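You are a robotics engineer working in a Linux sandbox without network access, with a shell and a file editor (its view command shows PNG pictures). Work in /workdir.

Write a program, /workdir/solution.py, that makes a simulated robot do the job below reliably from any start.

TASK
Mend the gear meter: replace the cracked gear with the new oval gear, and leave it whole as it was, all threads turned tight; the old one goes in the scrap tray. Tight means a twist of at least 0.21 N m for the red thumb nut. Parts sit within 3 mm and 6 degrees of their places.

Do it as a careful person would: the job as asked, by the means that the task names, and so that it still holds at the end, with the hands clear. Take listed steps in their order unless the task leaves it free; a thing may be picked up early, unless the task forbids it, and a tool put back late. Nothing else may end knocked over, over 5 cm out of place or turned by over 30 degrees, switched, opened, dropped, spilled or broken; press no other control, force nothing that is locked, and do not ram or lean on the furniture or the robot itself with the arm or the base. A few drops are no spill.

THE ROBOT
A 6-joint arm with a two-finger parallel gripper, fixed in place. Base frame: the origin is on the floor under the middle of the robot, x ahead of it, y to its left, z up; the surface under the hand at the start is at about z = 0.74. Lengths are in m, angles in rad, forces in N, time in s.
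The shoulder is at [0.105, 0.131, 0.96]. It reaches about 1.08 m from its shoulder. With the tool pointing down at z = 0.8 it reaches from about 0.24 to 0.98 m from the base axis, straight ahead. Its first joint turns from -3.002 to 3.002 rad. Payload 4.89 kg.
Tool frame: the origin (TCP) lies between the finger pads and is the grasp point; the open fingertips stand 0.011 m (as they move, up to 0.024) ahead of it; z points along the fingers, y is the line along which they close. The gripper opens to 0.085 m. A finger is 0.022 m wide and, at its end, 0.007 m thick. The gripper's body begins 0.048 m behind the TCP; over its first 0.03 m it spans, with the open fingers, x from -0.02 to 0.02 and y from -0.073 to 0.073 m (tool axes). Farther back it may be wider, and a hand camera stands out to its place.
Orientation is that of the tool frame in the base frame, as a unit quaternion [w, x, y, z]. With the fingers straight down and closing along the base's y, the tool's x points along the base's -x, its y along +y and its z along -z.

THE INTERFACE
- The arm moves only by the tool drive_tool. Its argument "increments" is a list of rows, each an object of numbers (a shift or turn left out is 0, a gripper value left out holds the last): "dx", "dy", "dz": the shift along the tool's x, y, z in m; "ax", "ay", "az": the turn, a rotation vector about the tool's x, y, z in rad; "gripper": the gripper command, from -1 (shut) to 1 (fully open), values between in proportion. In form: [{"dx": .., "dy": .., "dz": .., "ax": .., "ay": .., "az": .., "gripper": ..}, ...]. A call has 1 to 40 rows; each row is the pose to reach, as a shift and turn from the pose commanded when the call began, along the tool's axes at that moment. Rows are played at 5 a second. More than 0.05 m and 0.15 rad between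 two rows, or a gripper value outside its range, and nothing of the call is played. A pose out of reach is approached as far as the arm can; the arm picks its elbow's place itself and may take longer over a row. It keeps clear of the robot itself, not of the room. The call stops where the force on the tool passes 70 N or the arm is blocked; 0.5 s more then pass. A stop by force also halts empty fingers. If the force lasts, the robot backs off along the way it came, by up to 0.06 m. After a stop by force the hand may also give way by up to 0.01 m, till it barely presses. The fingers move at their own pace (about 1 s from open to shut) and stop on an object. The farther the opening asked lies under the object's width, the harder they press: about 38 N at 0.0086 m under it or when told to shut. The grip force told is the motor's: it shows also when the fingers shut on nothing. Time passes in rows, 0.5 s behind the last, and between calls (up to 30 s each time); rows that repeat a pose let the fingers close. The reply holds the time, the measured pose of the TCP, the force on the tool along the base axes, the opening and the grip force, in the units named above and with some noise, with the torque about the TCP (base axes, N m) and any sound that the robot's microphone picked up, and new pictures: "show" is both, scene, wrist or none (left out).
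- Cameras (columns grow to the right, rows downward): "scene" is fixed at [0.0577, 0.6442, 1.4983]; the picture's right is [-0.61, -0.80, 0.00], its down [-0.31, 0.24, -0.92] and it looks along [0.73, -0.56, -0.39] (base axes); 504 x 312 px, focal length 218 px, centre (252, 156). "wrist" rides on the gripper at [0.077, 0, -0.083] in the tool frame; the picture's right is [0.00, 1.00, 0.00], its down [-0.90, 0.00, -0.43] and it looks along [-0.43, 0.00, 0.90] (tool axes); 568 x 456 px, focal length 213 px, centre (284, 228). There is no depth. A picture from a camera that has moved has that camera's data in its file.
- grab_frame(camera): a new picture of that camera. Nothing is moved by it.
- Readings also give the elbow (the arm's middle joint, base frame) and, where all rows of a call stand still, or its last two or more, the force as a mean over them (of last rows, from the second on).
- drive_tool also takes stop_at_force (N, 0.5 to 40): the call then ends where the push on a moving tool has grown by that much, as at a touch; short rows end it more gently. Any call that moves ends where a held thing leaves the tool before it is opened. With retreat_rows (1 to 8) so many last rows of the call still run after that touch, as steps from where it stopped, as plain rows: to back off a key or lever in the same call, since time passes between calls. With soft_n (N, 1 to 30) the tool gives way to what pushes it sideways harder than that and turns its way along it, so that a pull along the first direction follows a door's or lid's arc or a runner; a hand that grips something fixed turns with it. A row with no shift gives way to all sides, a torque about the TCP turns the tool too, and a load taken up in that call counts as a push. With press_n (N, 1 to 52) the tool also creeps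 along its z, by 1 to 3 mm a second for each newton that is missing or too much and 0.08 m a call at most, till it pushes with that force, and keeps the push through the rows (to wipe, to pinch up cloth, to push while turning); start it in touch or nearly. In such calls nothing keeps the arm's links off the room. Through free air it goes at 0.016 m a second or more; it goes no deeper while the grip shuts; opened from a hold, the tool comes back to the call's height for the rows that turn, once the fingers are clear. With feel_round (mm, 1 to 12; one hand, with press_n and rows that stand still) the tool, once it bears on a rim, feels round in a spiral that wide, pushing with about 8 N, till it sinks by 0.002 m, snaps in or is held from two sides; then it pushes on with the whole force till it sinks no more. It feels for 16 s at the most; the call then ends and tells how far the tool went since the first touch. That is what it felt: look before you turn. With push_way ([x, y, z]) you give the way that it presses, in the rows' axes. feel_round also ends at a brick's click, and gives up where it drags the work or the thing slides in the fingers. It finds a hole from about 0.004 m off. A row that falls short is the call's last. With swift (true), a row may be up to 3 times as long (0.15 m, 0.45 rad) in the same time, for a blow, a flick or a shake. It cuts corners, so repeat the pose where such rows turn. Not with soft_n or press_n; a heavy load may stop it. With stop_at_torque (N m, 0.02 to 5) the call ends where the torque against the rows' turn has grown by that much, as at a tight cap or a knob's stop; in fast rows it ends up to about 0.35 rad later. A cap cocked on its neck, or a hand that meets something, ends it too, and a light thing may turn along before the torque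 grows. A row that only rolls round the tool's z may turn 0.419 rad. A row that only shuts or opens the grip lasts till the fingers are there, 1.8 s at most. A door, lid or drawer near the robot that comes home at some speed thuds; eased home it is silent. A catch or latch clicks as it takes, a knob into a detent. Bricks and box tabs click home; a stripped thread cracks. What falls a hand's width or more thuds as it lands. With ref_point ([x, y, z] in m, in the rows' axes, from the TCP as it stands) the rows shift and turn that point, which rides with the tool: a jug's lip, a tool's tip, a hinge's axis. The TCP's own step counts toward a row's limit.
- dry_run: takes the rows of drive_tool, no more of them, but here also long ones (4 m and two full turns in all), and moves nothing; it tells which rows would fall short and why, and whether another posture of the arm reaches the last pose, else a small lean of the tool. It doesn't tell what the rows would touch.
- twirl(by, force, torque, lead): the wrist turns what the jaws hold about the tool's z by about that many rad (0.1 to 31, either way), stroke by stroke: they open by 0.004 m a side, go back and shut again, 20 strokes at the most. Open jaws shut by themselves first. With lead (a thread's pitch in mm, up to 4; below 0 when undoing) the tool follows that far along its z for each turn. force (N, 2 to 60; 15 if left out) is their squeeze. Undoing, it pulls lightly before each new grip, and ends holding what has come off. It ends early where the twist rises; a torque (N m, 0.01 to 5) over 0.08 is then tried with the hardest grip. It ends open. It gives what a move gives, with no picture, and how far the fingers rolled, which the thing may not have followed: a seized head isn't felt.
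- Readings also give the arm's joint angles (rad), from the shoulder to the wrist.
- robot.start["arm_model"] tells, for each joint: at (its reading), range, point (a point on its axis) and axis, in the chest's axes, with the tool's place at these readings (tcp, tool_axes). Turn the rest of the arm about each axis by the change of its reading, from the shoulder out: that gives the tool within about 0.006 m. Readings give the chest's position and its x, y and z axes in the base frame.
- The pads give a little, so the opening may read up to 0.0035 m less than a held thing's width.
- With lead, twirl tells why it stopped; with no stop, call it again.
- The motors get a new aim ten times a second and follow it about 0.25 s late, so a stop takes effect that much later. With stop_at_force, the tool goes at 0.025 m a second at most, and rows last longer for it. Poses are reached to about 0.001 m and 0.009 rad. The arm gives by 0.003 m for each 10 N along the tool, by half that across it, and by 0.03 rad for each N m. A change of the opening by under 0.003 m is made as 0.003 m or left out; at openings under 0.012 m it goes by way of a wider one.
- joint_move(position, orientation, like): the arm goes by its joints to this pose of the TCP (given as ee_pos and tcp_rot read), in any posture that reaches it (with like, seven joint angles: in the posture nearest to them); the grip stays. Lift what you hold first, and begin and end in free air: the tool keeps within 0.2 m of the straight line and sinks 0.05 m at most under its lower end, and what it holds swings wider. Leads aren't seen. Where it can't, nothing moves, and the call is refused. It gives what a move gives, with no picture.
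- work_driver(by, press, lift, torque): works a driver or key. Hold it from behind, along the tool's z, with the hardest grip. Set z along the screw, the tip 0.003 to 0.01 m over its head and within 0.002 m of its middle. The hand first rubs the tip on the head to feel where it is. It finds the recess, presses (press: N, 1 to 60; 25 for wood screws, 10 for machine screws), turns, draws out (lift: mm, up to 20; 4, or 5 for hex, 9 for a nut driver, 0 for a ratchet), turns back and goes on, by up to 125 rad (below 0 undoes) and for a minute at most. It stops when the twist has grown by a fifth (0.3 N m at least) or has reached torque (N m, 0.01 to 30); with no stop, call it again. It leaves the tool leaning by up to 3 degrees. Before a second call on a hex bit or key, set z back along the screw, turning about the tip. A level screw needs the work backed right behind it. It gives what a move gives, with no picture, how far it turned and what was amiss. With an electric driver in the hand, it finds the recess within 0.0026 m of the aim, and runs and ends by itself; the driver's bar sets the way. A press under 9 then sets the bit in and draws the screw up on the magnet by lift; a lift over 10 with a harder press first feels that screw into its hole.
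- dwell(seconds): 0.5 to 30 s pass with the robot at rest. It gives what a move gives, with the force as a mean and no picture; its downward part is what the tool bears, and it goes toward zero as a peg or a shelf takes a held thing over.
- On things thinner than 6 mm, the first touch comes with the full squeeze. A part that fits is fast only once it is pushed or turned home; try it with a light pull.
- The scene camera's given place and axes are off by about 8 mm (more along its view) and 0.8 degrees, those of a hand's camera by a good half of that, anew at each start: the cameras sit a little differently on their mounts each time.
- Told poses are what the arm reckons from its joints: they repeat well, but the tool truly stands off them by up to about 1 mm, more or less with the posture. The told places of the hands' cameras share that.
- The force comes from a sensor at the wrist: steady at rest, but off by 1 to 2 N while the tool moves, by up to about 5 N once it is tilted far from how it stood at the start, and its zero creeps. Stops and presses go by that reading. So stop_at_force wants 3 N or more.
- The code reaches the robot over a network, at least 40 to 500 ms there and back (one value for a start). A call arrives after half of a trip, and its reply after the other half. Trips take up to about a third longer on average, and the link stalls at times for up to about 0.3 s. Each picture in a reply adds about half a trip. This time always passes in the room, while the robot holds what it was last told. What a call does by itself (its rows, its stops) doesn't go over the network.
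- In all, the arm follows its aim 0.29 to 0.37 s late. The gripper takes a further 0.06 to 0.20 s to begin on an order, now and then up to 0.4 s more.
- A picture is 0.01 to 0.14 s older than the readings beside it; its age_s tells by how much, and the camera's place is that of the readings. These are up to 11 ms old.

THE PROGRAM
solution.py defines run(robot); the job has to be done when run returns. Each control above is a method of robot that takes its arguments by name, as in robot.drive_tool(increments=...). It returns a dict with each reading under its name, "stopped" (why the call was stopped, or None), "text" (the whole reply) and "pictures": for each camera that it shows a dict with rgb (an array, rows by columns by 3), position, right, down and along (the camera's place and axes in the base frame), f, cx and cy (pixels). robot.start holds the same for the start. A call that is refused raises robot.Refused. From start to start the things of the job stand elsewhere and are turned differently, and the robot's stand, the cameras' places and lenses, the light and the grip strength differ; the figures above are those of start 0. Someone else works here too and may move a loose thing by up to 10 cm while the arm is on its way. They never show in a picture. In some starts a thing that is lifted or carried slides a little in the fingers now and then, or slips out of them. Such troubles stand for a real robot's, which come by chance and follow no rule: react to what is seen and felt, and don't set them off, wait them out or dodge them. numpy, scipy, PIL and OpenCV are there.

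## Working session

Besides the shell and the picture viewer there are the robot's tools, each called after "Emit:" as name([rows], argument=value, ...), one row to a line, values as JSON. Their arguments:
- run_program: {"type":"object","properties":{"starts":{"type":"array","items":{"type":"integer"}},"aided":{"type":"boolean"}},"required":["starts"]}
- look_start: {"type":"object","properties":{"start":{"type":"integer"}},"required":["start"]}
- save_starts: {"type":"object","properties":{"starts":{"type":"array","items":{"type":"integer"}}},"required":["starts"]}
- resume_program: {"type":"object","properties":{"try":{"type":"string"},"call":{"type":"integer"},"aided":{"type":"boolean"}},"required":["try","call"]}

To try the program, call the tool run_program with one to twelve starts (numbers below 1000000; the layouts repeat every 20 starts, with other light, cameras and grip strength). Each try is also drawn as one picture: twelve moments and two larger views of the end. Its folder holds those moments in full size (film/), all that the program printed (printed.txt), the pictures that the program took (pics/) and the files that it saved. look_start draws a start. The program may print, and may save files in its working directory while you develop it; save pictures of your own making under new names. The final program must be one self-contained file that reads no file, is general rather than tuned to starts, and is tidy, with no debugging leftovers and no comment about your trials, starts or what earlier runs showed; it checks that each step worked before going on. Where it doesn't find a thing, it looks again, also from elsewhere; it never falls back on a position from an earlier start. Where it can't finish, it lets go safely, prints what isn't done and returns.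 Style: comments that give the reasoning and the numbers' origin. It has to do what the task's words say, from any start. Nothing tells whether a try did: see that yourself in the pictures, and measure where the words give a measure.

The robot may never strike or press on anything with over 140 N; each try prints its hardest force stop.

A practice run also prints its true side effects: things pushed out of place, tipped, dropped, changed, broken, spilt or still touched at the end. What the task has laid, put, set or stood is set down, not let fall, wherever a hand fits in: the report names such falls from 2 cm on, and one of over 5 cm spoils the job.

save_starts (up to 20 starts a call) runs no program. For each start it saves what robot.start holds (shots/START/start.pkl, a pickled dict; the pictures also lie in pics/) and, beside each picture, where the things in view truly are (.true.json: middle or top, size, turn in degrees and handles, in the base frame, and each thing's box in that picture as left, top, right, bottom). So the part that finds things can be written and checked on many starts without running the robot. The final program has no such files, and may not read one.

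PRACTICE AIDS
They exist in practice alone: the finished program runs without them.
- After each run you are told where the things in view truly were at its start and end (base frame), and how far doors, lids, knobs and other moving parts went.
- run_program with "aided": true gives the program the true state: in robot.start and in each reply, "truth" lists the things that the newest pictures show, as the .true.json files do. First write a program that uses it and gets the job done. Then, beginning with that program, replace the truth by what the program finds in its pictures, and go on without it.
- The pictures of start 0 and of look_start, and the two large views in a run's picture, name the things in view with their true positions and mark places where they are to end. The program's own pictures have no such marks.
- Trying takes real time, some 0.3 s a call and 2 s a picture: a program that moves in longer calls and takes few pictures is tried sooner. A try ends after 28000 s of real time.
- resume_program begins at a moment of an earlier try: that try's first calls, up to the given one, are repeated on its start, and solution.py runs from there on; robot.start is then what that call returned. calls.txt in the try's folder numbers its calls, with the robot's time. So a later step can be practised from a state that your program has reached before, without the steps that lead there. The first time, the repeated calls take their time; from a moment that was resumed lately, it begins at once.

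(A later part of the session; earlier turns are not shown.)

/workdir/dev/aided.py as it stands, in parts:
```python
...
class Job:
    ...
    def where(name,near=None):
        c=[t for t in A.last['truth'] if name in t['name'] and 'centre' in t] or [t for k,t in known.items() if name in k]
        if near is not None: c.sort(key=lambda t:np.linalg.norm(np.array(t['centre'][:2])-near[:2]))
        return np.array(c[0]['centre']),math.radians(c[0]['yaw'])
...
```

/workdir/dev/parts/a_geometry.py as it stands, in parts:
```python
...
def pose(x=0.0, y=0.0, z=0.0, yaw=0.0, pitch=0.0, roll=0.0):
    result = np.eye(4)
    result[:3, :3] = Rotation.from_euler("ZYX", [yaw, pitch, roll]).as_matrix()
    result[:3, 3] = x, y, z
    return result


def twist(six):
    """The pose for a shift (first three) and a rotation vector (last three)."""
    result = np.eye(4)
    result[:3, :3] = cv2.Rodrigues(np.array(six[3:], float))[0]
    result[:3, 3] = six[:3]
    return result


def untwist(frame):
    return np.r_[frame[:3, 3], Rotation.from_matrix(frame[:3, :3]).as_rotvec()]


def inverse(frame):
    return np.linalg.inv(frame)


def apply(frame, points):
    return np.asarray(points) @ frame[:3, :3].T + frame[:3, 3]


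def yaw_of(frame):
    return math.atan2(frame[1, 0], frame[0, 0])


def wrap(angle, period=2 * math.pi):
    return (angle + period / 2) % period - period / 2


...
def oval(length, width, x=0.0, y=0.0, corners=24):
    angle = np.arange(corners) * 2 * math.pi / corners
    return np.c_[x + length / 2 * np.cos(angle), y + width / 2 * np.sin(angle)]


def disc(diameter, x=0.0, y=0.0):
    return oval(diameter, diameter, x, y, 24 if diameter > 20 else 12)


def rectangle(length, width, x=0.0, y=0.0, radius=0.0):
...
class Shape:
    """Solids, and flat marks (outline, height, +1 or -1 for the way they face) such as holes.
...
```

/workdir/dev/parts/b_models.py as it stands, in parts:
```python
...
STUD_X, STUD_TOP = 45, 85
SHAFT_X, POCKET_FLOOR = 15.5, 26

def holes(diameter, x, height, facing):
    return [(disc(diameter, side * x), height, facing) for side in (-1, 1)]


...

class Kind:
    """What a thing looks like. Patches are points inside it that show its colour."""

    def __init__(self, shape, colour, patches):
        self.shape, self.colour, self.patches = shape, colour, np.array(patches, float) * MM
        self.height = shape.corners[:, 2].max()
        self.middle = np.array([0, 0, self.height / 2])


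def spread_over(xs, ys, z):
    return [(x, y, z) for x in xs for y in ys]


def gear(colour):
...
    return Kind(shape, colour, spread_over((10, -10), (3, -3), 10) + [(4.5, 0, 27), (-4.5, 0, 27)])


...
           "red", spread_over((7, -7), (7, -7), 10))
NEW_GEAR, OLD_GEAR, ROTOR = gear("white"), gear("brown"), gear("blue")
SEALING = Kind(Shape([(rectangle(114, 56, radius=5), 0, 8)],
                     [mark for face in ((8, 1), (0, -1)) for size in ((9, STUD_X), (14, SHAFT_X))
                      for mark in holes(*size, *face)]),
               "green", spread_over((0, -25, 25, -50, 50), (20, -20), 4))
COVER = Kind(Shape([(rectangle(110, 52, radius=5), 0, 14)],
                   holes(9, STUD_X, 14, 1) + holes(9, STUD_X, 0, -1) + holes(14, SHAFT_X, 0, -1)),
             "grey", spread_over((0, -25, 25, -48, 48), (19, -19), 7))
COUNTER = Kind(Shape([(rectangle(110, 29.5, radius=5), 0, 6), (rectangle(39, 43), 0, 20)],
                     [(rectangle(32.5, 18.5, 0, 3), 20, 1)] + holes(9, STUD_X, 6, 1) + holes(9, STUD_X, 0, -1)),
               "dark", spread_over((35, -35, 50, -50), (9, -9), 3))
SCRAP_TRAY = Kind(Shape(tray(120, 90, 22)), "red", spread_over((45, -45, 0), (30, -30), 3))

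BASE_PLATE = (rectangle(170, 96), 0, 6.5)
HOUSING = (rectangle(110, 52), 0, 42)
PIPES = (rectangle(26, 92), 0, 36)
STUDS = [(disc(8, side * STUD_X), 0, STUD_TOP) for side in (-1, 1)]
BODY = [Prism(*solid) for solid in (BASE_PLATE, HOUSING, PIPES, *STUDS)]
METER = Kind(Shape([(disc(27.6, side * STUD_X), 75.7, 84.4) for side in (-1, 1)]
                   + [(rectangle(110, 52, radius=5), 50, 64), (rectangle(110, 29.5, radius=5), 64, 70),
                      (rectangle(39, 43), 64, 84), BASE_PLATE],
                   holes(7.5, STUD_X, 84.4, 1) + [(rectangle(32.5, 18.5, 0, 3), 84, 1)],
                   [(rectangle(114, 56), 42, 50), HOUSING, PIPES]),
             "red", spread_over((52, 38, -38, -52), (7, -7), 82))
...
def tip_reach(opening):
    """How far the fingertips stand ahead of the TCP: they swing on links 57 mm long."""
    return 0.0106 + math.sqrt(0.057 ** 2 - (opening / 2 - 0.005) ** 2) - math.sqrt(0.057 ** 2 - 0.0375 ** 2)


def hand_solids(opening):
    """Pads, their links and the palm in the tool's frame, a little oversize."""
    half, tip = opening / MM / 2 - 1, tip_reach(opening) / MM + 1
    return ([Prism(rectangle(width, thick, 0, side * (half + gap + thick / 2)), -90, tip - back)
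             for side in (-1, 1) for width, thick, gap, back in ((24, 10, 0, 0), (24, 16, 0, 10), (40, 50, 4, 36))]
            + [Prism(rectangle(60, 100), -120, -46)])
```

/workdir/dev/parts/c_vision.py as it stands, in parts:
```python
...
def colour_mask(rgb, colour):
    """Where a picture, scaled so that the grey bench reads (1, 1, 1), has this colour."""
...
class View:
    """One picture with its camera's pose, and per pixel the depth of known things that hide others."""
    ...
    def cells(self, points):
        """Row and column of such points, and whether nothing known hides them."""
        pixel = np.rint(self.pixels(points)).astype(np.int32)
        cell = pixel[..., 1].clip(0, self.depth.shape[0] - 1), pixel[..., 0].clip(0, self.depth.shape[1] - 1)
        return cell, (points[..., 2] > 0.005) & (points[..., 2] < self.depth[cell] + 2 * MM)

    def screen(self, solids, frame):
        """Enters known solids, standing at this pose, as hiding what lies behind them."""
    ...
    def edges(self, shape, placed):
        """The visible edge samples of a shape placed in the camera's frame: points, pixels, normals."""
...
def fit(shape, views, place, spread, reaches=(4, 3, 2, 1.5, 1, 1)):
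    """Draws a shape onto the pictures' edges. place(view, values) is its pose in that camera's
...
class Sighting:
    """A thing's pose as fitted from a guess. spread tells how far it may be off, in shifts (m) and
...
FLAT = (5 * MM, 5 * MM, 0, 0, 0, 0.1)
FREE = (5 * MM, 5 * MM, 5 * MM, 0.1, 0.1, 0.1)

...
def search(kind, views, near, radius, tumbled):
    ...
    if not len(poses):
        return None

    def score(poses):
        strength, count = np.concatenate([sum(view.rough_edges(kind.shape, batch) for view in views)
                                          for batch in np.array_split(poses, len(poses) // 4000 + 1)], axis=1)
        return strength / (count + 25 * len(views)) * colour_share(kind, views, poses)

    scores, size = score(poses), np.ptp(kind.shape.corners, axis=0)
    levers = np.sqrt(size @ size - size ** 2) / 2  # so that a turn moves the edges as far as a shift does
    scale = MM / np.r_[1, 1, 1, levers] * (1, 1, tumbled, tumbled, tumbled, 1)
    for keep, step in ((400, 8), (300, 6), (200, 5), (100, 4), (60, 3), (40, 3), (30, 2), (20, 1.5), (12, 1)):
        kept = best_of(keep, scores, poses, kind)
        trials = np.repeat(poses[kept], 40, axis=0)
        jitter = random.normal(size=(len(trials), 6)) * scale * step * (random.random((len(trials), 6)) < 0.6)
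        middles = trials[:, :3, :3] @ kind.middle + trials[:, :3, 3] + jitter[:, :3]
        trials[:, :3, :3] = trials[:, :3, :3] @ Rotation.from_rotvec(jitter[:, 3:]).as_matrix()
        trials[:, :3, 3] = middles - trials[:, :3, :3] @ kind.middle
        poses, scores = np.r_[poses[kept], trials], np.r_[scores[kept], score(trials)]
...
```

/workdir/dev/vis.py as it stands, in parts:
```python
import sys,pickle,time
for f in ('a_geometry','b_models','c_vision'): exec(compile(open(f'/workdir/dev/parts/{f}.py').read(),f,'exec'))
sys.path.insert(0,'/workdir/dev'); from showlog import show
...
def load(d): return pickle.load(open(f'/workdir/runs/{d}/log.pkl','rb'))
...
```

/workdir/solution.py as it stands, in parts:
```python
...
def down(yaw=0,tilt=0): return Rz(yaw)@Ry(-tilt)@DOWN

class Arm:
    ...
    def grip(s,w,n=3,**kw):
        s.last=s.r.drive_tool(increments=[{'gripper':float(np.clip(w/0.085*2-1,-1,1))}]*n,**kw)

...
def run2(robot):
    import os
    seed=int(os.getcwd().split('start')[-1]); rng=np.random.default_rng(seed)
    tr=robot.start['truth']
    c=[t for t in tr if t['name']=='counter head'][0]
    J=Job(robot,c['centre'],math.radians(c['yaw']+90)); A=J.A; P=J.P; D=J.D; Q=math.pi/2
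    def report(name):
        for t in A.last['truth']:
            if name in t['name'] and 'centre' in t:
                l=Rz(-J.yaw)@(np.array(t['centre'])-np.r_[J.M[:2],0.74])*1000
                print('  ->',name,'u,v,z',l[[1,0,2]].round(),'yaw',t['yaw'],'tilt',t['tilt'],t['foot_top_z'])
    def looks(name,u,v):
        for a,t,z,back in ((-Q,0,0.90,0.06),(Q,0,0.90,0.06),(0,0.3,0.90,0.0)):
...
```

```bash
cd /workdir && python3 - <<'EOF'
s=open('dev/parts/b_models.py').read()
a=s.index('class Kind'); b=s.index('BASE_PLATE =')
s=s[:a]+'''class Kind:
    """What a thing looks like and where it can be held. Patches are points inside it that show its
    colour. A grip is a point between two faces, the axis across them and their distance; the axis
    "round" stands for any diameter."""

    def __init__(self, shape, colour, patches, grips=(), plate=False):
        self.shape, self.colour, self.patches = shape, colour, np.array(patches, float) * MM
        self.grips = [(np.array(point) * MM, axis, width * MM) for point, axis, width in grips]
        self.plate, self.size = plate, np.ptp(shape.corners, axis=0)
        self.height = self.size[2]
        self.middle = np.array([0, 0, self.height / 2])


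def spread_over(xs, ys, z):
    return [(x, y, z) for x in xs for y in ys]


def gear(colour):
    shape = Shape([(oval(37.4, 23), 0, 16), (disc(12.8), 16, 31)], [(disc(5.6), 31, 1), (disc(5.6), 0, -1)])
    return Kind(shape, colour, spread_over((10, -10), (3, -3), 10) + [(4.5, 0, 27), (-4.5, 0, 27)],
                [((0, 0, 25), "round", 12.8), ((0, 0, 8), "y", 22.5)])


def flat_plate(length, width, height, marks, colour):
    grips = [((x, 0, height / 2), "y", width) for x in (0, 30, -30)]
    grips += [((x, side * (width / 2 - 6), height / 2), "z", height) for x in (0, 30, -30) for side in (1, -1)]
    return Kind(Shape([(rectangle(length, width, radius=5), 0, height)], marks), colour,
                spread_over((0, -25, 25, -48, 48), (19, -19), height / 2), grips, plate=True)


NUT = Kind(Shape([(disc(27.6), 5.7, 14.4), (disc(16), 0, 5.7)], [(disc(8), 14.4, 1), (disc(8), 0, -1)]),
           "red", spread_over((7, -7), (7, -7), 10), [((0, 0, 10), "round", 27.5)])
NEW_GEAR, OLD_GEAR, ROTOR = gear("white"), gear("brown"), gear("blue")
SEALING = flat_plate(114, 56, 8, holes(9, STUD_X, 8, 1) + holes(14, SHAFT_X, 8, 1)
                     + holes(9, STUD_X, 0, -1) + holes(14, SHAFT_X, 0, -1), "green")
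COVER = flat_plate(110, 52, 14, holes(9, STUD_X, 14, 1) + holes(9, STUD_X, 0, -1) + holes(14, SHAFT_X, 0, -1),
                   "grey")
COUNTER = Kind(Shape([(rectangle(110, 29.5, radius=5), 0, 6), (rectangle(39, 43), 0, 20)],
                     [(rectangle(32.5, 18.5, 0, 3), 20, 1)] + holes(9, STUD_X, 6, 1) + holes(9, STUD_X, 0, -1)),
               "dark", spread_over((35, -35, 50, -50), (9, -9), 3),
               [((0, 0, 10), "y", 44), ((38, 0, 3), "y", 30), ((-38, 0, 3), "y", 30),
                ((0, 15, 10), "z", 20), ((0, -15, 10), "z", 20)], plate=True)
SCRAP_TRAY = Kind(Shape(tray(120, 90, 22)), "red", spread_over((45, -45, 0), (30, -30), 3))

'''+s[b:]
s+='''

def hand_points(opening):
    """Points on the skin of the fingers, their links, the palm and the camera, in the tool's frame."""
    half, tip = opening / MM / 2, tip_reach(opening) / MM
    fingers = [(x, side * (half + out), tip - back) for side in (-1, 1) for x in np.linspace(-11, 11, 5)
               for out, back in ((0, 0), (7, 0), (0, 6), (0, 12), (10, 12), (0, 24), (14, 24), (22, 38))]
    palm = [(x, y * (half + 31), z) for x in (-20, 0, 20) for y in np.linspace(-1, 1, 9) for z in (-48, -65)]
    wrist = [(*point, z) for point in oval(84, 84, corners=16) for z in (-85, -120)]
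    camera = [(x, y, z) for x, z in ((55, -66), (75, -66), (98, -76)) for y in (-25, 0, 25)]
    return np.array(fingers + palm + wrist + camera) * MM


def hand(x, y, z, heading=0.0, tilt=0.0, lean=0.0):
    """The tool pointing down, closing along y, its camera toward -x; then tilted about the closing
    line (above zero the camera sinks), leant across that line, and turned."""
    return pose(x, y, z, heading, roll=lean) @ pose(pitch=math.pi - tilt)


def heading_of(tool):
    return math.atan2(-tool[0, 1], tool[1, 1])
'''
open('dev/parts/b_models.py','w').write(s)
s=open('dev/parts/c_vision.py').read()
s=s.replace('''    scores, size = score(poses), np.ptp(kind.shape.corners, axis=0)
    levers = np.sqrt(size @ size - size ** 2) / 2  # so that a turn moves the edges as far as a shift does
''','''    scores = score(poses)
    levers = np.sqrt(kind.size @ kind.size - kind.size ** 2) / 2  # a turn moves the edges as far as a shift
''')
s+='''

def bare_bench(view, xs, ys):
    """Which cells of this grid on the bench are in view, grey and free of edges."""
    soft = cv2.GaussianBlur(view.log, (0, 0), 1.2)
    slope = np.sqrt(sum((cv2.Sobel(soft, -1, *order, scale=1 / 8) ** 2).sum(2) for order in ((1, 0), (0, 1))))
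    bare = colour_mask(np.exp(soft) - 0.3, "grey") & (slope < 0.04)
    cell, seen = view.cells(apply(inverse(view.camera), np.dstack([xs, ys, 0 * xs])))
    return cv2.erode(bare.astype(np.uint8), np.ones((3, 3)))[cell] * seen
'''
open('dev/parts/c_vision.py','w').write(s)
EOF
cat > dev/parts/d_arm.py <<'EOF'


# ---------------------------------------------------------------- the arm

class Trouble(Exception):
    """A step didn't work; it may after another look."""


class Failure(Exception):
    """The job can't be finished."""


def gripper(opening):
    return float(np.clip(opening / 0.085 * 2 - 1, -1, 1))


class Arm:
    """Moves and pictures in a work frame. Every move starts from the measured pose, so no error adds up."""

    def __init__(self, robot):
        self.robot, self.reply = robot, robot.start
        self.frame = np.eye(4)  # the work frame in the base frame
        self.mount = np.eye(4)  # the true camera in the frame of the told one
        self.load = None  # the width of what is held
        # The bench fills most of the first picture and is grey: that gives light and colour cast.
        self.white = np.median(robot.start["pictures"]["wrist"]["rgb"][:250].reshape(-1, 3), axis=0)

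    @property
    def tool(self):
        w, x, y, z = self.reply["tcp_rot"]
        return inverse(self.frame) @ twist(np.r_[self.reply["ee_pos"], Rotation.from_quat([x, y, z, w]).as_rotvec()])

    @property
    def opening(self):
        return self.reply["gripper_width"]

    def drive(self, rows, **options):
        """Plays rows and tells whether something stopped them."""
        self.reply = self.robot.drive_tool(increments=rows, **options)
        if self.load and self.opening < self.load - 4 * MM:
            self.load = None
            raise Trouble("it left the fingers")
        return bool(self.reply["stopped"])

    def wrist_angle(self, tool):
        """The tool's heading in the base frame, and the one that has the last joint in mid range:
        pointing away from the base, less 0.28 rad for the shoulder's offset."""
        in_base = self.frame @ tool
        middle = math.atan2(in_base[1, 3], in_base[0, 3]) - 0.28
        return middle + wrap(heading_of(in_base) - middle), middle

    def can_turn_to(self, tool):
        heading, middle = self.wrist_angle(tool)
        return abs(heading - middle) < 2.7

    def rows_to(self, goal, step):
        """Rows along the straight line to goal; a turn goes the way that avoids the wrist's stop."""
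        start = self.tool
        swing = self.wrist_angle(goal)[0] - self.wrist_angle(start)[0]
        rest = untwist(inverse(start) @ pose(yaw=-swing) @ goal)[3:]
        shift = goal[:3, 3] - start[:3, 3]
        count = math.ceil(max(np.linalg.norm(shift) / step, (abs(swing) + np.linalg.norm(rest)) / 0.14, 1))
        waypoints = []
        for share in np.arange(1, count + 1) / count:
            waypoint = pose(yaw=swing * share) @ start @ twist(np.r_[0, 0, 0, rest * share])
            waypoint[:3, 3] = start[:3, 3] + shift * share
            waypoints.append(waypoint)
        return self.rows_through(waypoints)

    def rows_through(self, waypoints):
        back = inverse(self.tool)
        return [dict(zip(("dx", "dy", "dz", "ax", "ay", "az"), untwist(back @ waypoint).tolist()))
                for waypoint in waypoints]

    def miss(self, goal):
        """Distance and angle from the tool to goal."""
        off = untwist(inverse(self.tool) @ goal)
        return np.linalg.norm(off[:3]), np.linalg.norm(off[3:])

    def move(self, goal, opening=None, within=0.005):
        """Goes through free air. The miss of a move, up to 1 mm, is taken out by one more if it matters."""
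        for _ in range(3):
            while True:
                rows = self.rows_to(goal, 0.04)
                if opening is not None:
                    rows[0]["gripper"] = gripper(opening)
                played = rows[:21]  # less than a half turn, which a rotation vector could not tell apart
                before = self.miss(goal)
                if self.drive(played + played[-1:]):
                    raise Trouble("the arm met something")
                if len(played) == len(rows) or np.allclose(before, self.miss(goal), atol=0.01):
                    break
            distance, angle = self.miss(goal)
            if distance < within and angle < 15 * within:
                return
        if distance > 0.005 or angle > 0.06:
            raise Trouble("the arm doesn't reach there")

    def feel(self, goal, force):
        """Goes slowly toward goal and tells whether it met that force on the way."""
        step = max(2 * MM, self.miss(goal)[0] / 30)
        rows = self.rows_to(goal, step)
        return self.drive(rows + rows[-1:], stop_at_force=force)

    def travel(self, goal, height=0.125, opening=None, within=0.005):
        """Up to at least height (by default the fingertips clear the studs by 15 mm), over, and down."""
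        here = self.tool
        if here[2, 3] < height - 0.005:
            self.move(pose(z=height - here[2, 3]) @ here)
        if goal[2, 3] < height - 0.005:
            self.move(pose(z=height - goal[2, 3]) @ goal, opening)
        self.move(goal, opening, within)

    def open(self, opening):
        self.load = None
        self.drive([{"gripper": gripper(opening)}] * 2)

    def close_on(self, width):
        """Grips with full force, and checks by the opening that it holds what it should."""
        self.drive([{"gripper": -1}] * 2)
        if abs(self.opening - width) > 3.5 * MM:
            raise Trouble(f"the fingers closed to {self.opening / MM:.0f} mm, not {width / MM:.0f} mm")
        self.load = self.opening

    def twist_reading(self, rows):
        """The torque about the vertical, taken at rest after these rows."""
        self.drive(rows + rows[-1:] * 3)
        return self.reply["torque"][2]

    def look(self):
        """A picture; the row that stands still makes sure that it is newer than the last move."""
        self.drive([{}], show="wrist")
        picture = self.reply["pictures"]["wrist"]
        axes = np.c_[picture["right"], picture["down"], picture["along"]]
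        told = twist(np.r_[picture["position"], Rotation.from_matrix(axes).as_rotvec()])
        view = View(picture, self.white, inverse(self.frame) @ told @ self.mount)
        view.screen(hand_solids(self.opening), self.tool)
        return view

    def look_from(self, x, y, z, heading=0.0):
        """A picture with the camera (0.077 m beside and 0.083 m above the TCP) at this place."""
        self.travel(pose(x, y, z, heading) @ hand(0.077, 0, -0.083), opening=0.085)
        return self.look()
EOF
cat > dev/parts/e_job.py <<'EOF'


# ---------------------------------------------------------------- the job

BENCH_HEIGHT = 0.74
QUARTER = math.pi / 2
TIGHT = 0.30  # N m: 0.21 is asked; the rest covers the sensor's noise and the thread's own drag
PITCH, TURNS_ON_STUD = 1.25 * MM, 6
NUT_SEAT, NUT_LOOSE = 70 * MM, 77.8 * MM  # the nut's foot when tight, and resting on the thread's start
STROKE = 1.2  # rad, half to each side: farther round, the fingers would meet the counter head
CAMERA_UP, CAMERA_DOWN = math.radians(-55), math.radians(30)  # tilts at which the hand just clears the bench
# Camera places (x, y, z, heading) in the meter's frame. Opposite headings and wide shifts let the
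# camera's mounting error be told from the meter's own pose.
OVERVIEWS = [(0.05, -0.19, 0.34, QUARTER), (-0.2, -0.02, 0.34, QUARTER), (0.12, -0.02, 0.34, QUARTER)]
CLOSE_UPS = [(0.03, 0.0, 0.21, math.pi), (0.0, -0.03, 0.21, QUARTER), (-0.02, 0.06, 0.24, 0.0),
             (-0.02, -0.08, 0.22, 0.0), (-0.04, 0.0, 0.21, 0.0)]
FAR_VIEWS = [(-0.25, -0.22, 0.34, QUARTER), (0.3, -0.2, 0.34, QUARTER)]


class Part:
    """A loose thing: where it was last seen, where it belongs, and where to lay it meanwhile."""

    def __init__(self, name, kind, seat=None, wish=(0.0, -0.2)):
        self.name, self.kind, self.seat, self.wish = name, kind, seat, wish
        self.pose = seat  # None until it has been seen
        self.sure = seat is not None  # it sits on the meter, where nobody moves it
        self.tumbled = False  # it may lie anyhow
        self.held = None  # its pose in the tool's frame
        self.misses = 0  # grasps that failed since it was last taken


def is_upright(placed):
    return placed[2, 2] > 0.9999


def lowest(kind, placed):
    return apply(placed, kind.shape.corners)[:, 2].min()


class Job:
    def __init__(self, robot):
        self.arm = Arm(robot)
        self.nuts = [Part(f"{name} nut", NUT, pose(side * STUD_X * MM, 0, NUT_SEAT), (side * 0.035, -0.205))
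                     for name, side in (("left", -1), ("right", 1))]
        # Each plate leaves in a direction of its own, so that none is carried over another.
        self.plates = [Part("counter head", COUNTER, pose(z=0.064), (-0.135, -0.125)),
                       Part("bearing cover", COVER, pose(z=0.050), (0.135, -0.125)),
                       Part("sealing plate", SEALING, pose(z=0.042), (0.0, -0.125))]
        self.old, self.new = Part("cracked gear", OLD_GEAR), Part("new gear", NEW_GEAR)
        self.rotor, self.tray = Part("magnet rotor", ROTOR), Part("scrap tray", SCRAP_TRAY)
        self.parts = self.nuts + self.plates + [self.old, self.new, self.rotor, self.tray]
        self.spot = None  # where the next part to be laid down goes

    # ------------------------------------------------------------ finding things

    def obstacles(self, but=None):
        return [(BODY, np.eye(4))] + [(part.kind.shape.solids, part.pose) for part in self.parts
                                     if part is not but and part.pose is not None and not part.tumbled]

    def screened(self, view, but):
        for solids, placed in self.obstacles(but):
            view.screen(solids, placed)
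        return view

    def find_meter(self):
        """Looks over the bench, from other directions if need be, and makes the meter the work frame."""
        arm = self.arm
        azimuth = math.atan2(arm.reply["ee_pos"][1], arm.reply["ee_pos"][0])
        for turn, radius in ((0, 0.55), (0.45, 0.55), (-0.45, 0.55), (0, 0.68), (0.9, 0.55), (-0.9, 0.55),
                             (1.4, 0.55), (-1.4, 0.55)):
            arm.frame = pose(z=BENCH_HEIGHT, yaw=azimuth + turn - QUARTER)
            view = arm.look_from(0, radius, 0.42, QUARTER)
            rough = search(METER, [view], pose(0, radius + 0.05), 0.35, False)
            if rough is None or rough.match < 0.4 or rough.colour < 0.7:
                continue
            # The leaflet shows the meter too; a picture of it fails from a second side.
            view = arm.look_from(rough.pose[0, 3], rough.pose[1, 3] - 0.03, 0.34, QUARTER)
            close = search(METER, [view], rough.pose, 0.04, False)
            if close is not None and close.match > 0.5 and close.colour > 0.7:
                facing = pose(yaw=0 if close.pose[:2, 1] @ close.pose[:2, 3] > 0 else math.pi)
                arm.frame = arm.frame @ pose(*close.pose[:2, 3], 0, yaw_of(close.pose)) @ facing
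                self.plates[0].pose = self.plates[0].seat = self.plates[0].seat @ facing
                return facing
        raise Failure("the meter isn't in sight")

    def calibrate(self, facing):
        """Fits the camera's mounting error and the meter's pose together, over eight pictures."""
        arm = self.arm
        views = [arm.look_from(*place) for place in OVERVIEWS + CLOSE_UPS]

        def place(view, values):
            return inverse(view.camera @ twist(values[:6])) @ pose(*values[6:8], 0, values[8]) @ facing

        values, merit = fit(METER.shape, views, place, [5 * MM] * 3 + [0.01] * 3 + [8 * MM, 8 * MM, 0.03],
                            (14, 12, 10, 8, 6, 5, 3, 2, 1.5, 1, 1, 1))
        if merit.mean() < 0.55:
            raise Failure("the pictures of the meter don't agree")
        shift = pose(*values[6:8], 0, values[8])
        arm.mount, arm.frame = twist(values[:6]), arm.frame @ shift
        for view in views:
            view.camera = inverse(shift) @ view.camera @ arm.mount
        overviews = [self.screened(view, None) for view in views[:len(OVERVIEWS)]]
        for part in (self.tray, self.new):
            part.pose = self.sight(part, overviews, np.eye(4), 0.42)

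    def sight(self, part, views, near, radius):
        """The part's pose if these views show it beyond doubt, else None."""
        kind = part.kind
        seen = search(kind, views, near, radius, part.tumbled)
        # True sightings match by 0.6 to 0.9; chance ones less, or only on a few edges.
        if seen is None or seen.match < 0.55 or seen.colour < 0.55 or seen.evidence < 0.06 * len(kind.shape.points) * len(views):
            return None
        placed = seen.pose
        if kind is SEALING and placed[2, 2] < 0:  # both of its faces are alike
            placed = placed @ pose(z=kind.height, roll=math.pi)
        return self.levelled(part, views, placed)

    def levelled(self, part, views, placed):
        """A part that is upright within what the fit can tell is fitted again as level; and if that
        puts it within 2.5 mm of the bench, again as standing on it."""
        kind = part.kind
        if placed[2, 2] < math.cos(0.05 if kind.plate else 0.2):
            return placed
        level = pose(*(apply(placed, kind.middle) - kind.middle), yaw_of(placed))
        level = Sighting(kind, views, level, LEVEL).pose
        if abs(level[2, 3]) < 2.5 * MM:
            level = Sighting(kind, views, pose(*level[:2, 3], 0, yaw_of(level)), FLAT).pose
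        return level

    def views_of(self, part, places):
        return [self.screened(self.arm.look_from(*place), part) for place in places]

    def look_at(self, part):
        """Pictures from over its last known place: from four sides if it has tumbled."""
        x, y, _ = apply(part.pose, part.kind.middle)
        if part.tumbled:  # the hand comes no nearer to the leaflet at the back than the part is
            return self.views_of(part, [(x + dx, min(y + dy, max(y, 0.08)), z) for dx, dy, z in (
                (-0.08, -0.06, 0.27), (0.03, -0.07, 0.27), (0.02, 0.05, 0.27), (-0.04, 0.0, 0.24))])
        return self.views_of(part, [(x, y, 0.21), (x - 0.07, y - 0.02, 0.21)])

    def find(self, part):
        """Locates a part from close by: first where it was, then lying anyhow, then all over the bench."""
        searches = 0
        for _ in range(10):
            if part.pose is not None:
                views = self.look_at(part)
                before, found = part.pose, self.sight(part, views, part.pose, 0.16 if part.tumbled else 0.12)
                if found is not None:
                    moved = np.linalg.norm((apply(found, part.kind.middle) - apply(before, part.kind.middle))[:2])
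                    centred = moved < (0.04 if part.tumbled else 0.02)
                    part.pose, part.tumbled = found, not is_upright(found)
                    if centred:
                        return views
                    continue
                if not part.tumbled and part is not self.tray:
                    part.tumbled = True
                    continue
            if searches == 2:
                break
            places = OVERVIEWS + FAR_VIEWS if searches else OVERVIEWS
            seen = search(part.kind, self.views_of(part, places), np.eye(4), 0.45, part.tumbled)
            part.pose, searches = seen and seen.pose, searches + 1
        raise Failure(f"the {part.name} isn't to be found")

    def choose_spot(self, wish, half_length, half_width):
        """The bare piece of bench of this size that is nearest to wish, in front of the meter."""
        cell = 2 * MM
        xs, ys = np.meshgrid(np.arange(-0.45, 0.5, cell), np.arange(-0.4, 0.0, cell))
        bare = np.zeros(xs.shape, np.uint8)
        for place in OVERVIEWS[:1] + FAR_VIEWS:
            bare |= bare_bench(self.arm.look_from(*place), xs, ys).astype(np.uint8)
            for solids, placed in self.obstacles():  # the cover is hard to tell from the bench
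                corners = apply(placed, np.concatenate([solid.corners for solid in solids]))[:, :2]
                cv2.fillConvexPoly(bare, cv2.convexHull(((corners - (xs[0, 0], ys[0, 0])) / cell).astype(np.int32)), 0)
            box = np.ones((2 * round(half_width / cell) + 1, 2 * round(half_length / cell) + 1))
            free = (cv2.erode(bare, box, borderValue=0) > 0) & (ys < -0.06 - half_width)
            if free.any():
                best = np.where(free, np.hypot(xs - wish[0], ys - wish[1]), np.inf).argmin()
                return np.array([xs.flat[best], ys.flat[best]])
        raise Failure("there is no room on the bench")

    # ------------------------------------------------------------ taking hold

    def closing_lines(self, part):
        """Every grip of the part as it lies: its point, the direction across and its width."""
        turn = part.pose[:3, :3]
        for point, axis, width in part.kind.grips:
            if axis != "round":
                across = [turn[:, "xyz".index(axis)]]
            elif abs(turn[2, 2]) > 0.8:  # the nut's own turn means nothing
                first = np.cross(turn[:, 2], (1, 0, 0) if part.kind is NUT else turn[:, 0])
                across = [Rotation.from_rotvec(turn[:, 2] * math.radians(angle)).apply(first)
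                          for angle in (0, 30, -30, 60, -60, 90)]
            else:
                across = [np.cross(turn[:, 2], (0, 0, 1))]
            for line in across:
                yield apply(part.pose, point), line / np.linalg.norm(line), width

    def deepest_grasp(self, part, point, width, heading, tilt, lean):
        """The tool's pose, so turned, that has point deepest between the pads and touches nothing,
        whether the fingers are open or shut; None if there is none."""
        turned = hand(*point, heading, tilt, lean)
        if not self.arm.can_turn_to(turned):
            return None
        spread, shut = hand_points(width + SLACK), hand_points(width + 3 * MM)
        checks = [(solids, inverse(placed), np.r_[spread, hand_points(width)], 0.8 * MM)
                  for solids, placed in self.obstacles(part)]
        checks.append((part.kind.shape.solids, inverse(part.pose), shut, 0.8 * MM if not part.kind.plate else -4 * MM))
        for aside in (0, -5, 5, -9, 9):
            for depth in np.arange(14, 2.9, -0.5):
                grasp = turned @ pose(aside * MM, 0, depth * MM - tip_reach(width))
                if apply(grasp, np.r_[spread, hand_points(width)])[:, 2].min() > 1.2 * MM and all(
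                        solid.depth(apply(back @ grasp, points)).max() < -gap
                        for solids, back, points, gap in checks for solid in solids):
                    return grasp
        return None

    def plan_grasp(self, part):
        """The plainest grasp from above that has room; after a miss, the next one."""
        found = []
        for tilt in np.radians((0, -20, 20, -40)):
            for point, across, width in self.closing_lines(part):
                if abs(across[2]) > 0.72:
                    continue
                # Of the two ways round, first the one with the camera to the left or toward the robot.
                for line in sorted((across, -across), key=lambda line: line[0] - line[1]):
                    lean = np.clip(math.asin(line[2]), -0.45, 0.45)
                    grasp = self.deepest_grasp(part, point, width, math.atan2(-line[0], line[1]), tilt, lean)
                    if grasp is not None:
                        found.append((grasp, width))
                        break
                if len(found) > part.misses // 2:
                    return found[-1]
        if not found:
            raise Failure(f"the fingers have no room at the {part.name}")
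        return found[part.misses // 2 % len(found)]

    def take(self, part, grasp, width, views=()):
        """Comes in along the fingers, after a last look whether the part is still there, and grips."""
        arm, kind = self.arm, part.kind
        top = apply(inverse(grasp) @ part.pose, kind.shape.corners)[:, 2].min()
        hover = grasp @ pose(z=-min(tip_reach(width) - top + 0.01, 0.045))
        arm.travel(hover, opening=width + SLACK, within=0.4 * MM)
        if views:
            view = self.screened(arm.look(), part)
            now = Sighting(kind, [view], part.pose, FLAT)
            if now.match < 0.4 or np.linalg.norm((now.pose - part.pose)[:3, 3]) > 4 * MM:
                raise Trouble("it has been moved")
            if is_upright(part.pose):
                better = self.levelled(part, [*views, view], part.pose)
                grasp, part.pose = pose(*(better - part.pose)[:3, 3]) @ grasp, better
        part.misses += 1
        part.tumbled, part.sure = True, False  # from here on, a mishap may leave it anyhow
        if arm.feel(grasp, 6) and arm.miss(grasp)[0] > 3 * MM:
            raise Trouble("the fingers met something")
        arm.close_on(width)
        part.held = inverse(arm.tool) @ part.pose
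        if is_upright(part.pose):  # the pads centre it, and square a plate
            part.held[1, 3] = 0
            squared = wrap(yaw_of(pose(pitch=math.pi) @ part.held), math.pi if kind.plate else 2 * math.pi)
            if kind.plate or kind is NUT:
                part.held = part.held @ pose(yaw=-squared)

    def clearance(self, start, end):
        """How high a part's underside must go on this way: 14 mm over the studs, or over the other parts."""
        line = np.linspace(start[:2, 3], end[:2, 3], 30)
        return STUD_TOP * MM + 0.014 if (np.abs(line) < (0.155, 0.085)).all(1).any() else 0.045

    def carry(self, part, goal):
        """Lifts the part, feeling for a catch while it may be on a stud, and takes it to above goal."""
        arm = self.arm
        under = lowest(part.kind, arm.tool @ part.held)
        height = self.clearance(arm.tool, goal)
        if height > under:
            if under > 0.02 and arm.feel(pose(z=max(STUD_TOP * MM - under, 0) + 0.004) @ arm.tool, 12):
                raise Trouble("it is caught")
            arm.move(pose(z=height - lowest(part.kind, arm.tool @ part.held)) @ arm.tool)
        part.misses = 0
        arm.move(pose(z=max(height - lowest(part.kind, goal @ part.held), 0)) @ goal)

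    def release(self, part):
        """Opens, and draws the fingers back along themselves."""
        arm = self.arm
        part.pose, part.held = arm.tool @ part.held, None
        arm.open(arm.opening + SLACK)
        arm.move(arm.tool @ pose(z=-0.035))

    def lower(self, part, goal):
        """Goes down to goal, where the part should bear, feeling its way for the last 14 mm and 10 beyond."""
        self.arm.move(pose(z=0.014) @ goal)
        if not self.arm.feel(pose(z=-0.01) @ goal, 5):
            raise Trouble("it found nothing to stand on")

    def resting(self, part, turned, spot, floor=0.0):
        """The tool's pose, so turned, that has the part on the floor with its middle at spot."""
        placed = turned @ part.held
        return pose(*(spot - apply(placed, part.kind.middle)[:2]), floor - lowest(part.kind, placed)) @ turned

    def lay_down(self, part, spot):
        """Sets the part down in the best lie that the hand's tilt allows: upright if it can, else
        on its side with its top toward +x, which is where turning it up begins."""
        top = pose(pitch=math.pi)[:3, :3] @ part.held[:3, 2]  # its top's direction if the tool is vertical
        plain = top[2] > 0.999
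        if abs(top[1]) > 0.7:  # a plate pinched by its faces: leant by 35 degrees, it tips onto its underside
            turned = hand(0, 0, 0, lean=math.copysign(0.6, top[1]))
        else:
            angle = math.atan2(top[0], top[2])
            lies = [0, math.pi] if part.kind.plate else [0, QUARTER, -QUARTER, math.pi]
            lie = next((lie for lie in lies if CAMERA_UP < wrap(angle - lie) < CAMERA_DOWN + 0.2), angle)
            turned = hand(0, 0, 0, math.pi if lie == -QUARTER else 0, min(wrap(angle - lie), CAMERA_DOWN))
        goal = self.resting(part, turned, spot)
        self.carry(part, goal)
        self.lower(part, goal)
        plain = plain and self.arm.miss(goal)[0] < 6 * MM
        self.release(part)
        part.tumbled = not plain
        if plain:
            part.pose = pose(*part.pose[:2, 3], 0, yaw_of(part.pose))
        return plain

    # ------------------------------------------------------------ putting a tumbled part right

    def put_right(self, part, views):
        """One step toward upright: to a roomy spot and along x first, then over, grasp by grasp."""
        kind, placed = part.kind, part.pose
        middle, inverted = apply(placed, kind.middle), placed[2, 2] < -0.9
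        # The direction in which the hand's body will lie: along a plate, or the way a toppled part points.
        way = (1, 0) if inverted and kind is NUT else placed[:2, 0] * np.sign(placed[0, 0]) if inverted else placed[:2, 2]
        heading = math.atan2(way[1], way[0])
        ready = self.spot is not None and np.linalg.norm(middle[:2] - self.spot) < 0.03 and abs(heading) < 0.5
        if ready and (inverted or (not kind.plate and abs(placed[2, 2]) < 0.5)):
            across = np.array([-math.sin(heading), math.cos(heading), 0])
            grips = [grip for grip in self.closing_lines(part) if abs(grip[1] @ across) > 0.95]
            for point, _, width in sorted(grips, key=lambda grip: -round(grip[0][0], 2)):
                grasp = self.deepest_grasp(part, point, width, heading, CAMERA_UP, 0)
                if grasp is not None:
                    self.take(part, grasp, width, views)
                    return self.turn_over(part, point) if kind.plate else self.lay_down(part, self.spot)
        self.spot = self.choose_spot((0.2, -0.23), 0.14, 0.07)
        self.take(part, *self.plan_grasp(part), views)
        self.lay_down(part, self.spot)

    def turn_over(self, part, point):
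        """Swings a plate, held near one end, by 120 degrees until its far end bears on the bench,
        then lowers the near end round that: the plate pivots between the pads and ends upright."""
        arm, steep = self.arm, math.radians(60)
        pivot = apply(inverse(arm.tool), point)
        goal = self.resting(part, hand(0, 0, 0, tilt=CAMERA_UP + math.pi - steep), self.spot)
        arm.move(pose(z=0.11) @ arm.tool)
        arm.move(pose(z=0.03) @ goal)
        self.lower(part, goal)
        corners = apply(arm.tool @ part.held, part.kind.shape.corners)
        foot, gripped = corners[corners[:, 2].argmin()] * (1, 0, 1), apply(arm.tool, pivot)
        waypoints = []
        for share in np.linspace(0, 1, 25)[1:]:
            at = foot + apply(pose(pitch=-steep * share), gripped - foot) - (0, 0, 2 * MM)
            waypoints.append(hand(*at, tilt=(CAMERA_UP + math.pi - steep) * (1 - share ** 2)) @ pose(*-pivot))
        arm.drive(arm.rows_through(waypoints), stop_at_force=30)
        self.release(part)
        part.pose = pose(*self.spot)

    # ------------------------------------------------------------ moving a part to where it is wanted

    def bring(self, part, deliver, prepare=None, upright=True):
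        """Finds the part, takes it and hands it to deliver, again and again if it gets away."""
        for _ in range(20):
            try:
                target = prepare() if prepare else None
                views = () if part.sure else self.find(part)
                if upright and not is_upright(part.pose):
                    self.put_right(part, views)
                    continue
                self.take(part, *self.plan_grasp(part), views)
                if deliver(part, target):
                    return
            except Trouble as trouble:
                print(f"{part.name}: {trouble}; looking again")
                self.let_go(part)
        raise Failure(f"the {part.name} keeps getting away")

    def let_go(self, part):
        """Frees the hand after a mishap: what it still holds is first lowered until it bears."""
        arm = self.arm
        try:
            if arm.load and part.held is not None:
                under = lowest(part.kind, arm.tool @ part.held)
                arm.feel(pose(z=-under - 0.01) @ arm.tool, 5)
        except Trouble:
            pass
        if part.held is not None:
            part.pose, part.held = arm.tool @ part.held, None
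        arm.open(arm.opening + SLACK)
        arm.feel(arm.tool @ pose(z=-0.035), 15)

    def take_off(self, part):
        """From the meter to the bench."""
        half = part.kind.size[:2] / 2 + (0.015, 0.028)  # room for the fingers
        self.bring(part, self.lay_down, lambda: self.choose_spot(part.wish, *half))

    def check_hold(self, part):
        """Looks at the part between the fingers, where it may have slid or swung in the pads' plane.
        A change is taken over where it is larger than the fit's scatter for a part of that size."""
        arm, kind = self.arm, part.kind
        view, tool = arm.look(), arm.tool
        pivot = pose(*apply(part.held, kind.middle))

        def changed(x, z, swing):
            return pivot @ pose(x, 0, z, pitch=swing) @ inverse(pivot) @ part.held

        guesses = [(0, z, swing) for z in (0, -5 * MM, 5 * MM) for swing in (0, -0.12, 0.12)]
        guesses += [(x, 0, 0) for x in (-5 * MM, 5 * MM)]
        seen = max((Sighting(kind, [view], tool @ changed(*guess), (4 * MM, 0.5 * MM, 4 * MM, 0.01, 0.1, 0.01), tool)
                    for guess in guesses), key=lambda sighting: sighting.match)
        x, _, z, _, swing, _ = untwist(inverse(pivot) @ inverse(tool) @ seen.pose @ inverse(part.held) @ pivot)
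        scatter = (1.3 * MM, 1.5 * MM, 0.02) if kind.plate else (3.5 * MM, 3 * MM, 0.12)
        part.held = changed(*(value * (abs(value) > limit) for value, limit in zip((x, z, swing), scatter)))
        return seen.match > 0.42

    def thread_on(self, part, seat):
        """Lowers the held part over its studs or shaft and lets go, if it goes most of the way down."""
        arm, kind = self.arm, part.kind
        mouth = (POCKET_TOP if kind in (NEW_GEAR, ROTOR) else STUD_TOP) * MM - seat[2, 3]
        if kind is not COUNTER and abs(wrap(heading_of(seat @ inverse(part.held)))) > QUARTER:
            part.held = part.held @ pose(yaw=math.pi)  # it fits either way round
        goal = seat @ inverse(part.held)
        if goal[2, 2] > -0.99 or abs(wrap(heading_of(goal), math.pi)) > 0.6:
            return False
        self.carry(part, goal)
        if not self.check_hold(part):
            return False
        goal = seat @ inverse(part.held)
        arm.move(pose(z=mouth + 5 * MM) @ goal, within=0.3 * MM)
        arm.feel(pose(z=-4 * MM) @ goal, 6)
        if arm.tool[2, 3] - goal[2, 3] > max(mouth - 3.5 * MM, 0) or arm.tool[2, 3] - goal[2, 3] > 6 * MM:
            arm.drive([{}] * 5, press_n=10, feel_round=4)
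        if arm.tool[2, 3] - goal[2, 3] > min(mouth - 3.5 * MM, 8 * MM):
            return False
        self.release(part)
        return True

    def seated(self, part, seat):
        """Looks whether the part sits at seat; if so, it notes by how much it is turned."""
        part.pose, part.tumbled = seat, False
        seen = Sighting(part.kind, self.look_at(part), seat, LEVEL if not part.kind.plate else FREE)
        off = untwist(inverse(seat) @ seen.pose)
        part.sure = seen.match > 0.42 and np.linalg.norm(off[:3]) < 3.5 * MM and np.linalg.norm(off[3:5]) < 0.05
        part.tumbled = not part.sure
        if part.sure and not part.kind.plate:
            part.pose = seat @ pose(yaw=off[5])
        return part.sure

    def put_on(self, part, seat):
        """From the bench to the meter. A part that won't go on is laid down and taken afresh."""
        def deliver(part, _):
            spot = part.pose[:2, 3] if part.pose[2, 3] < MM and part.pose[1, 3] < -0.11 else None
            if self.thread_on(part, seat):
                return self.seated(part, seat)
            print(f"{part.name}: it won't go on as it is held; taking it afresh")
            self.lay_down(part, room if spot is None else spot)
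            return False

        room = self.choose_spot(part.wish, *(part.kind.size[:2] / 2 + (0.015, 0.028)))
        self.bring(part, deliver)

    # ------------------------------------------------------------ the gears

    def identify_gears(self):
        """Tells the cracked brown gear from the blue rotor, and notes how the two mesh."""
        view = self.arm.look_from(-0.01, 0, 0.2)
        meshes = [(pose(side * SHAFT_X * MM, 0, POCKET_FLOOR * MM, yaw),
                   pose(-side * SHAFT_X * MM, 0, POCKET_FLOOR * MM, yaw + QUARTER))
                  for side in (-1, 1) for yaw in (0, QUARTER)]
        sightings = [[Sighting(kind, [view], seat, FLAT) for kind, seat in zip((OLD_GEAR, ROTOR), mesh)]
                     for mesh in meshes]
        best = np.argmax([old.evidence + rotor.evidence for old, rotor in sightings])
        if sightings[best][0].colour < 0.6:
            raise Failure("the cracked gear isn't in its pocket")
        for part, seat in zip((self.old, self.rotor), meshes[best]):
            part.pose, part.seat, part.sure = seat, seat, True
        self.new.seat = self.old.seat

    def scrap(self):
        """Sets the cracked gear down in the middle of the tray, and looks that it lies there."""
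        arm, tray = self.arm, self.tray

        def deliver(part, _):
            turned = hand(0, 0, 0, wrap(yaw_of(tray.pose), math.pi))
            for _ in range(3):
                goal = self.resting(part, turned, tray.pose[:2, 3], 4 * MM)
                self.carry(part, goal)
                now = self.sight(tray, [arm.look()], tray.pose, 0.12)
                if now is None or np.linalg.norm((now - tray.pose)[:2, 3]) < 0.008:
                    break
                tray.pose = now
            self.lower(part, goal)
            self.release(part)
            part.tumbled = False
            self.find(part)
            return (np.abs(apply(inverse(tray.pose) @ part.pose, part.kind.middle)) < (0.05, 0.035, 0.03)).all()

        self.bring(self.old, deliver, lambda: self.find(tray), upright=False)

    def true_up(self, part):
        """Turns a gear on its shaft until it is within 3.5 degrees of its place in the mesh."""
        for _ in range(4):
            if not self.seated(part, part.seat):
                self.put_on(part, part.seat)
            error = yaw_of(inverse(part.seat) @ part.pose)
            if abs(error) < 0.06:
                return
            grasp = hand(*part.seat[:2, 3], (POCKET_TOP + 2) * MM + tip_reach(0.0128), error / 2)
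            try:
                self.take(part, grasp, 0.0128)
                self.arm.feel(hand(*grasp[:3, 3], -error / 2), 8)
                self.release(part)
            except Trouble:
                self.let_go(part)
        raise Failure(f"the {part.name} stays out of mesh")

    # ------------------------------------------------------------ the nuts

    def go_to_nut(self, nut, foot, heading):
        """Puts the open fingers round the nut, their tips level with the underside of its head."""
        goal = hand(nut.seat[0, 3], 0, foot + 5.5 * MM + tip_reach(0.028), heading)
        self.arm.travel(pose(z=0.014) @ goal, opening=0.034, within=0.3 * MM)
        if self.arm.feel(goal, 6):
            raise Failure(f"the fingers don't get round the {nut.name}")
        self.arm.move(goal, within=0.4 * MM)

    def strokes(self, count, way, squeeze):
        """Grips, turns (way +1 is clockwise from above), opens and goes back, following the thread."""
        rise = way * PITCH * STROKE / (2 * math.pi)
        for first in range(0, count, 3):
            rows = []
            for stroke in range(min(3, count - first)):
                rows.append({"dz": stroke * rise, "gripper": gripper(squeeze)})
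                rows += [{"dz": (stroke + i / 3) * rise, "az": way * STROKE * i / 3} for i in (1, 2, 3, 3)]
                rows.append({**rows[-1], "gripper": gripper(0.034)})
                rows += [{"dz": (stroke + 1) * rise, "az": way * STROKE * i / 3} for i in (2, 1, 0, 0)]
            if self.drive_strokes(rows):
                raise Failure("the hand was stopped while turning a nut")

    def drive_strokes(self, rows):
        return self.arm.drive(rows)

    def unscrew(self, nut):
        """Turns the nut off its thread; a light pull then tells whether it is free."""
        arm = self.arm
        self.go_to_nut(nut, NUT_SEAT, -STROKE / 2)
        self.strokes(3, -1, 0.018)
        self.strokes(math.ceil(TURNS_ON_STUD * 2 * math.pi / STROKE) - 2, -1, 0.024)
        for _ in range(10):
            level = arm.tool
            arm.drive([{"gripper": -1}] * 2)
            fast = arm.feel(pose(z=3 * MM) @ level, 5)
            arm.move(level)
            arm.open(0.034)
            if not fast:
                nut.pose = pose(nut.seat[0, 3], 0, NUT_LOOSE)
                return
            self.strokes(4, -1, 0.018)
        raise Failure(f"the {nut.name} doesn't come off")

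    def tighten(self, nut):
        """Runs the nut down with a light grip, which slips before any harm, then pulls it up in
        small steps while reading the twist; that rises by 0.4 N m per rad once the nut bears."""
        arm = self.arm
        self.go_to_nut(nut, NUT_LOOSE, STROKE / 2)
        self.strokes(math.floor(TURNS_ON_STUD * 2 * math.pi / STROKE) - 1, 1, 0.024)
        start, best, slipping = hand(nut.seat[0, 3], 0, NUT_SEAT + 5.5 * MM + tip_reach(0.028), STROKE / 2), 0, 0
        for _ in range(14):
            arm.move(start, within=0.5 * MM)
            zero = np.mean([arm.twist_reading([{}]) for _ in range(2)])
            arm.drive([{"gripper": -1}] * 2)
            turned = twisting = 0
            while turned < STROKE - 0.05 and twisting < TIGHT:
                step = min(0.3 if max(twisting, best) < 0.14 else 0.12, STROKE - turned)
                twisting, turned = arm.twist_reading([{"az": step}]) - zero, turned + step
                best = max(best, twisting)
                print('   twist', round(turned,2), round(twisting,3), arm.reply['force'], arm.opening)
            arm.open(0.034)
            slipping += best > 0.25  # a weak grip may slip before TIGHT; that is still tight enough
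            if best >= TIGHT or slipping == 2:
                print(f"{nut.name}: tightened to {best:.2f} N m")
                arm.move(arm.tool @ pose(z=-0.03))
                if not self.seated(nut, nut.seat):
                    raise Failure(f"the {nut.name} is tight but doesn't sit down")
                return
        raise Failure(f"the {nut.name} doesn't get tight")

    # ------------------------------------------------------------ all in order

    def steps(self):
        yield "find the meter", lambda: self.calibrate(self.find_meter())
        for nut in self.nuts:
            yield f"unscrew the {nut.name}", lambda nut=nut: (self.unscrew(nut), self.take_off(nut))
        for plate in self.plates:
            yield f"take off the {plate.name}", lambda plate=plate: self.take_off(plate)
        yield "put the cracked gear in the scrap tray", lambda: (self.identify_gears(), self.scrap())
        yield "fit the new gear", lambda: (self.put_on(self.new, self.new.seat), self.true_up(self.rotor),
                                           self.true_up(self.new))
        for plate in self.plates[::-1]:
            yield f"put back the {plate.name}", lambda plate=plate: self.put_on(plate, plate.seat)
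        for nut in self.nuts:
            yield f"screw on the {nut.name}", lambda nut=nut: (
                self.put_on(nut, pose(nut.seat[0, 3], 0, NUT_LOOSE)), self.tighten(nut))

    def withdraw(self):
        """Sets down whatever is still held and raises the open hand."""
        arm = self.arm
        for part in self.parts:
            if part.held is not None:
                self.let_go(part)
        if arm.opening < 0.03:
            arm.open(0.034)
        arm.move(pose(z=max(0.22 - arm.tool[2, 3], 0)) @ arm.tool)


def run(robot):
    job = Job(robot)
    steps = list(job.steps())
    try:
        while steps:
            steps[0][1]()
            print("done:", steps.pop(0)[0])
    except (Failure, Trouble, robot.Refused) as reason:
        print(f"Stopped, because {reason}. Not done: {'; '.join(name for name, _ in steps)}.")
    try:
        job.withdraw()
    except (Trouble, robot.Refused) as reason:
        print(f"The hand could not withdraw fully: {reason}.")
EOF
sed -i 's/^SHAFT_X, POCKET_FLOOR = 15.5, 26/SHAFT_X, POCKET_FLOOR, POCKET_TOP = 15.5, 26, 42/' dev/parts/b_models.py
sed -i 's/^FREE = (5 \* MM, 5 \* MM, 5 \* MM, 0.1, 0.1, 0.1)/LEVEL = (5 * MM, 5 * MM, 5 * MM, 0, 0, 0.1)\n&/' dev/parts/c_vision.py
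sed -i 's/^QUARTER = math.pi \/ 2/&\nSLACK = 0.012  # how much wider than a part the fingers open/' dev/parts/e_job.py
cat > dev/harness.py <<'EOF'


# ======== DEV HARNESS ========
import os,sys,pickle,contextlib,traceback,time
_run=run
CFG=%CFG%
class Proxy:
    def __init__(s,r): s.r=r; s.start=r.start; s.Refused=r.Refused; s.n=0; s.log=[]; s.job=None; s.hook=None
    def drive_tool(s,**kw):
        if s.hook: kw=s.hook(kw) or kw
        rep=s.r.drive_tool(**kw); s.n+=1; s.t=rep['time']
        f=sys._getframe(2); names=[]
        while f and len(names)<4:
            if f.f_code.co_name not in('<listcomp>','<lambda>','drive'): names.append(f.f_code.co_name)
            f=f.f_back
        a=s.job.arm; w,x,y,z=rep['tcp_rot']; T=inverse(a.frame)@twist(np.r_[rep['ee_pos'],Rotation.from_quat([x,y,z,w]).as_rotvec()])
        s.trace.write(f"{s.n} {rep['time']:.0f} {'<'.join(names)} {(T[:3,3]*1000).round(1).tolist()} h{math.degrees(heading_of(T)):.0f} F{rep['force']} w{rep['gripper_width']*1000:.1f} {(rep['stopped'] or '')[:60]}{' PIC%d'%len(s.log) if kw.get('show') else ''}\n"); s.trace.flush()
        if kw.get('feel_round'): print('   feel:',[l for l in rep['text'].split('\n')][0][:250])
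        if kw.get('show'): s.log.append(('<'.join(names),{k:v for k,v in rep.items() if k!='text'}))
        snd=[l for l in rep['text'].split('\n') if 'sound' in l or 'microphone' in l]
        if snd: print('   ',s.n,snd[0][:80])
        return rep
def fmt(T,kind):
    return f"{(apply(T,kind.middle)*1000).round(1).tolist()} yaw {math.degrees(yaw_of(T)):.1f} tilt {math.degrees(math.acos(np.clip(T[2,2],-1,1))):.0f}"
def run(robot):
    global search
    P=Proxy(robot); P.trace=open('trace.txt','w'); P.t=0
    seed=int(os.getcwd().split('start')[-1]); rng=np.random.default_rng(seed)
    init=Job.__init__
    def i2(s,r): init(s,r); P.job=s
    Job.__init__=i2
    s0=search
    def s2(kind,views,near,radius,tumbled):
        r=s0(kind,views,near,radius,tumbled)
        print('   ',P.n,'search',kind.colour,len(views),'T' if tumbled else '',None if r is None else fmt(r.pose,kind)+' m%.2f c%.2f e%.3f'%(r.match,r.colour,r.evidence/len(views)/len(kind.shape.points)))
        return r
    search=s2
    ch=Job.check_hold
    def ch2(s,part):
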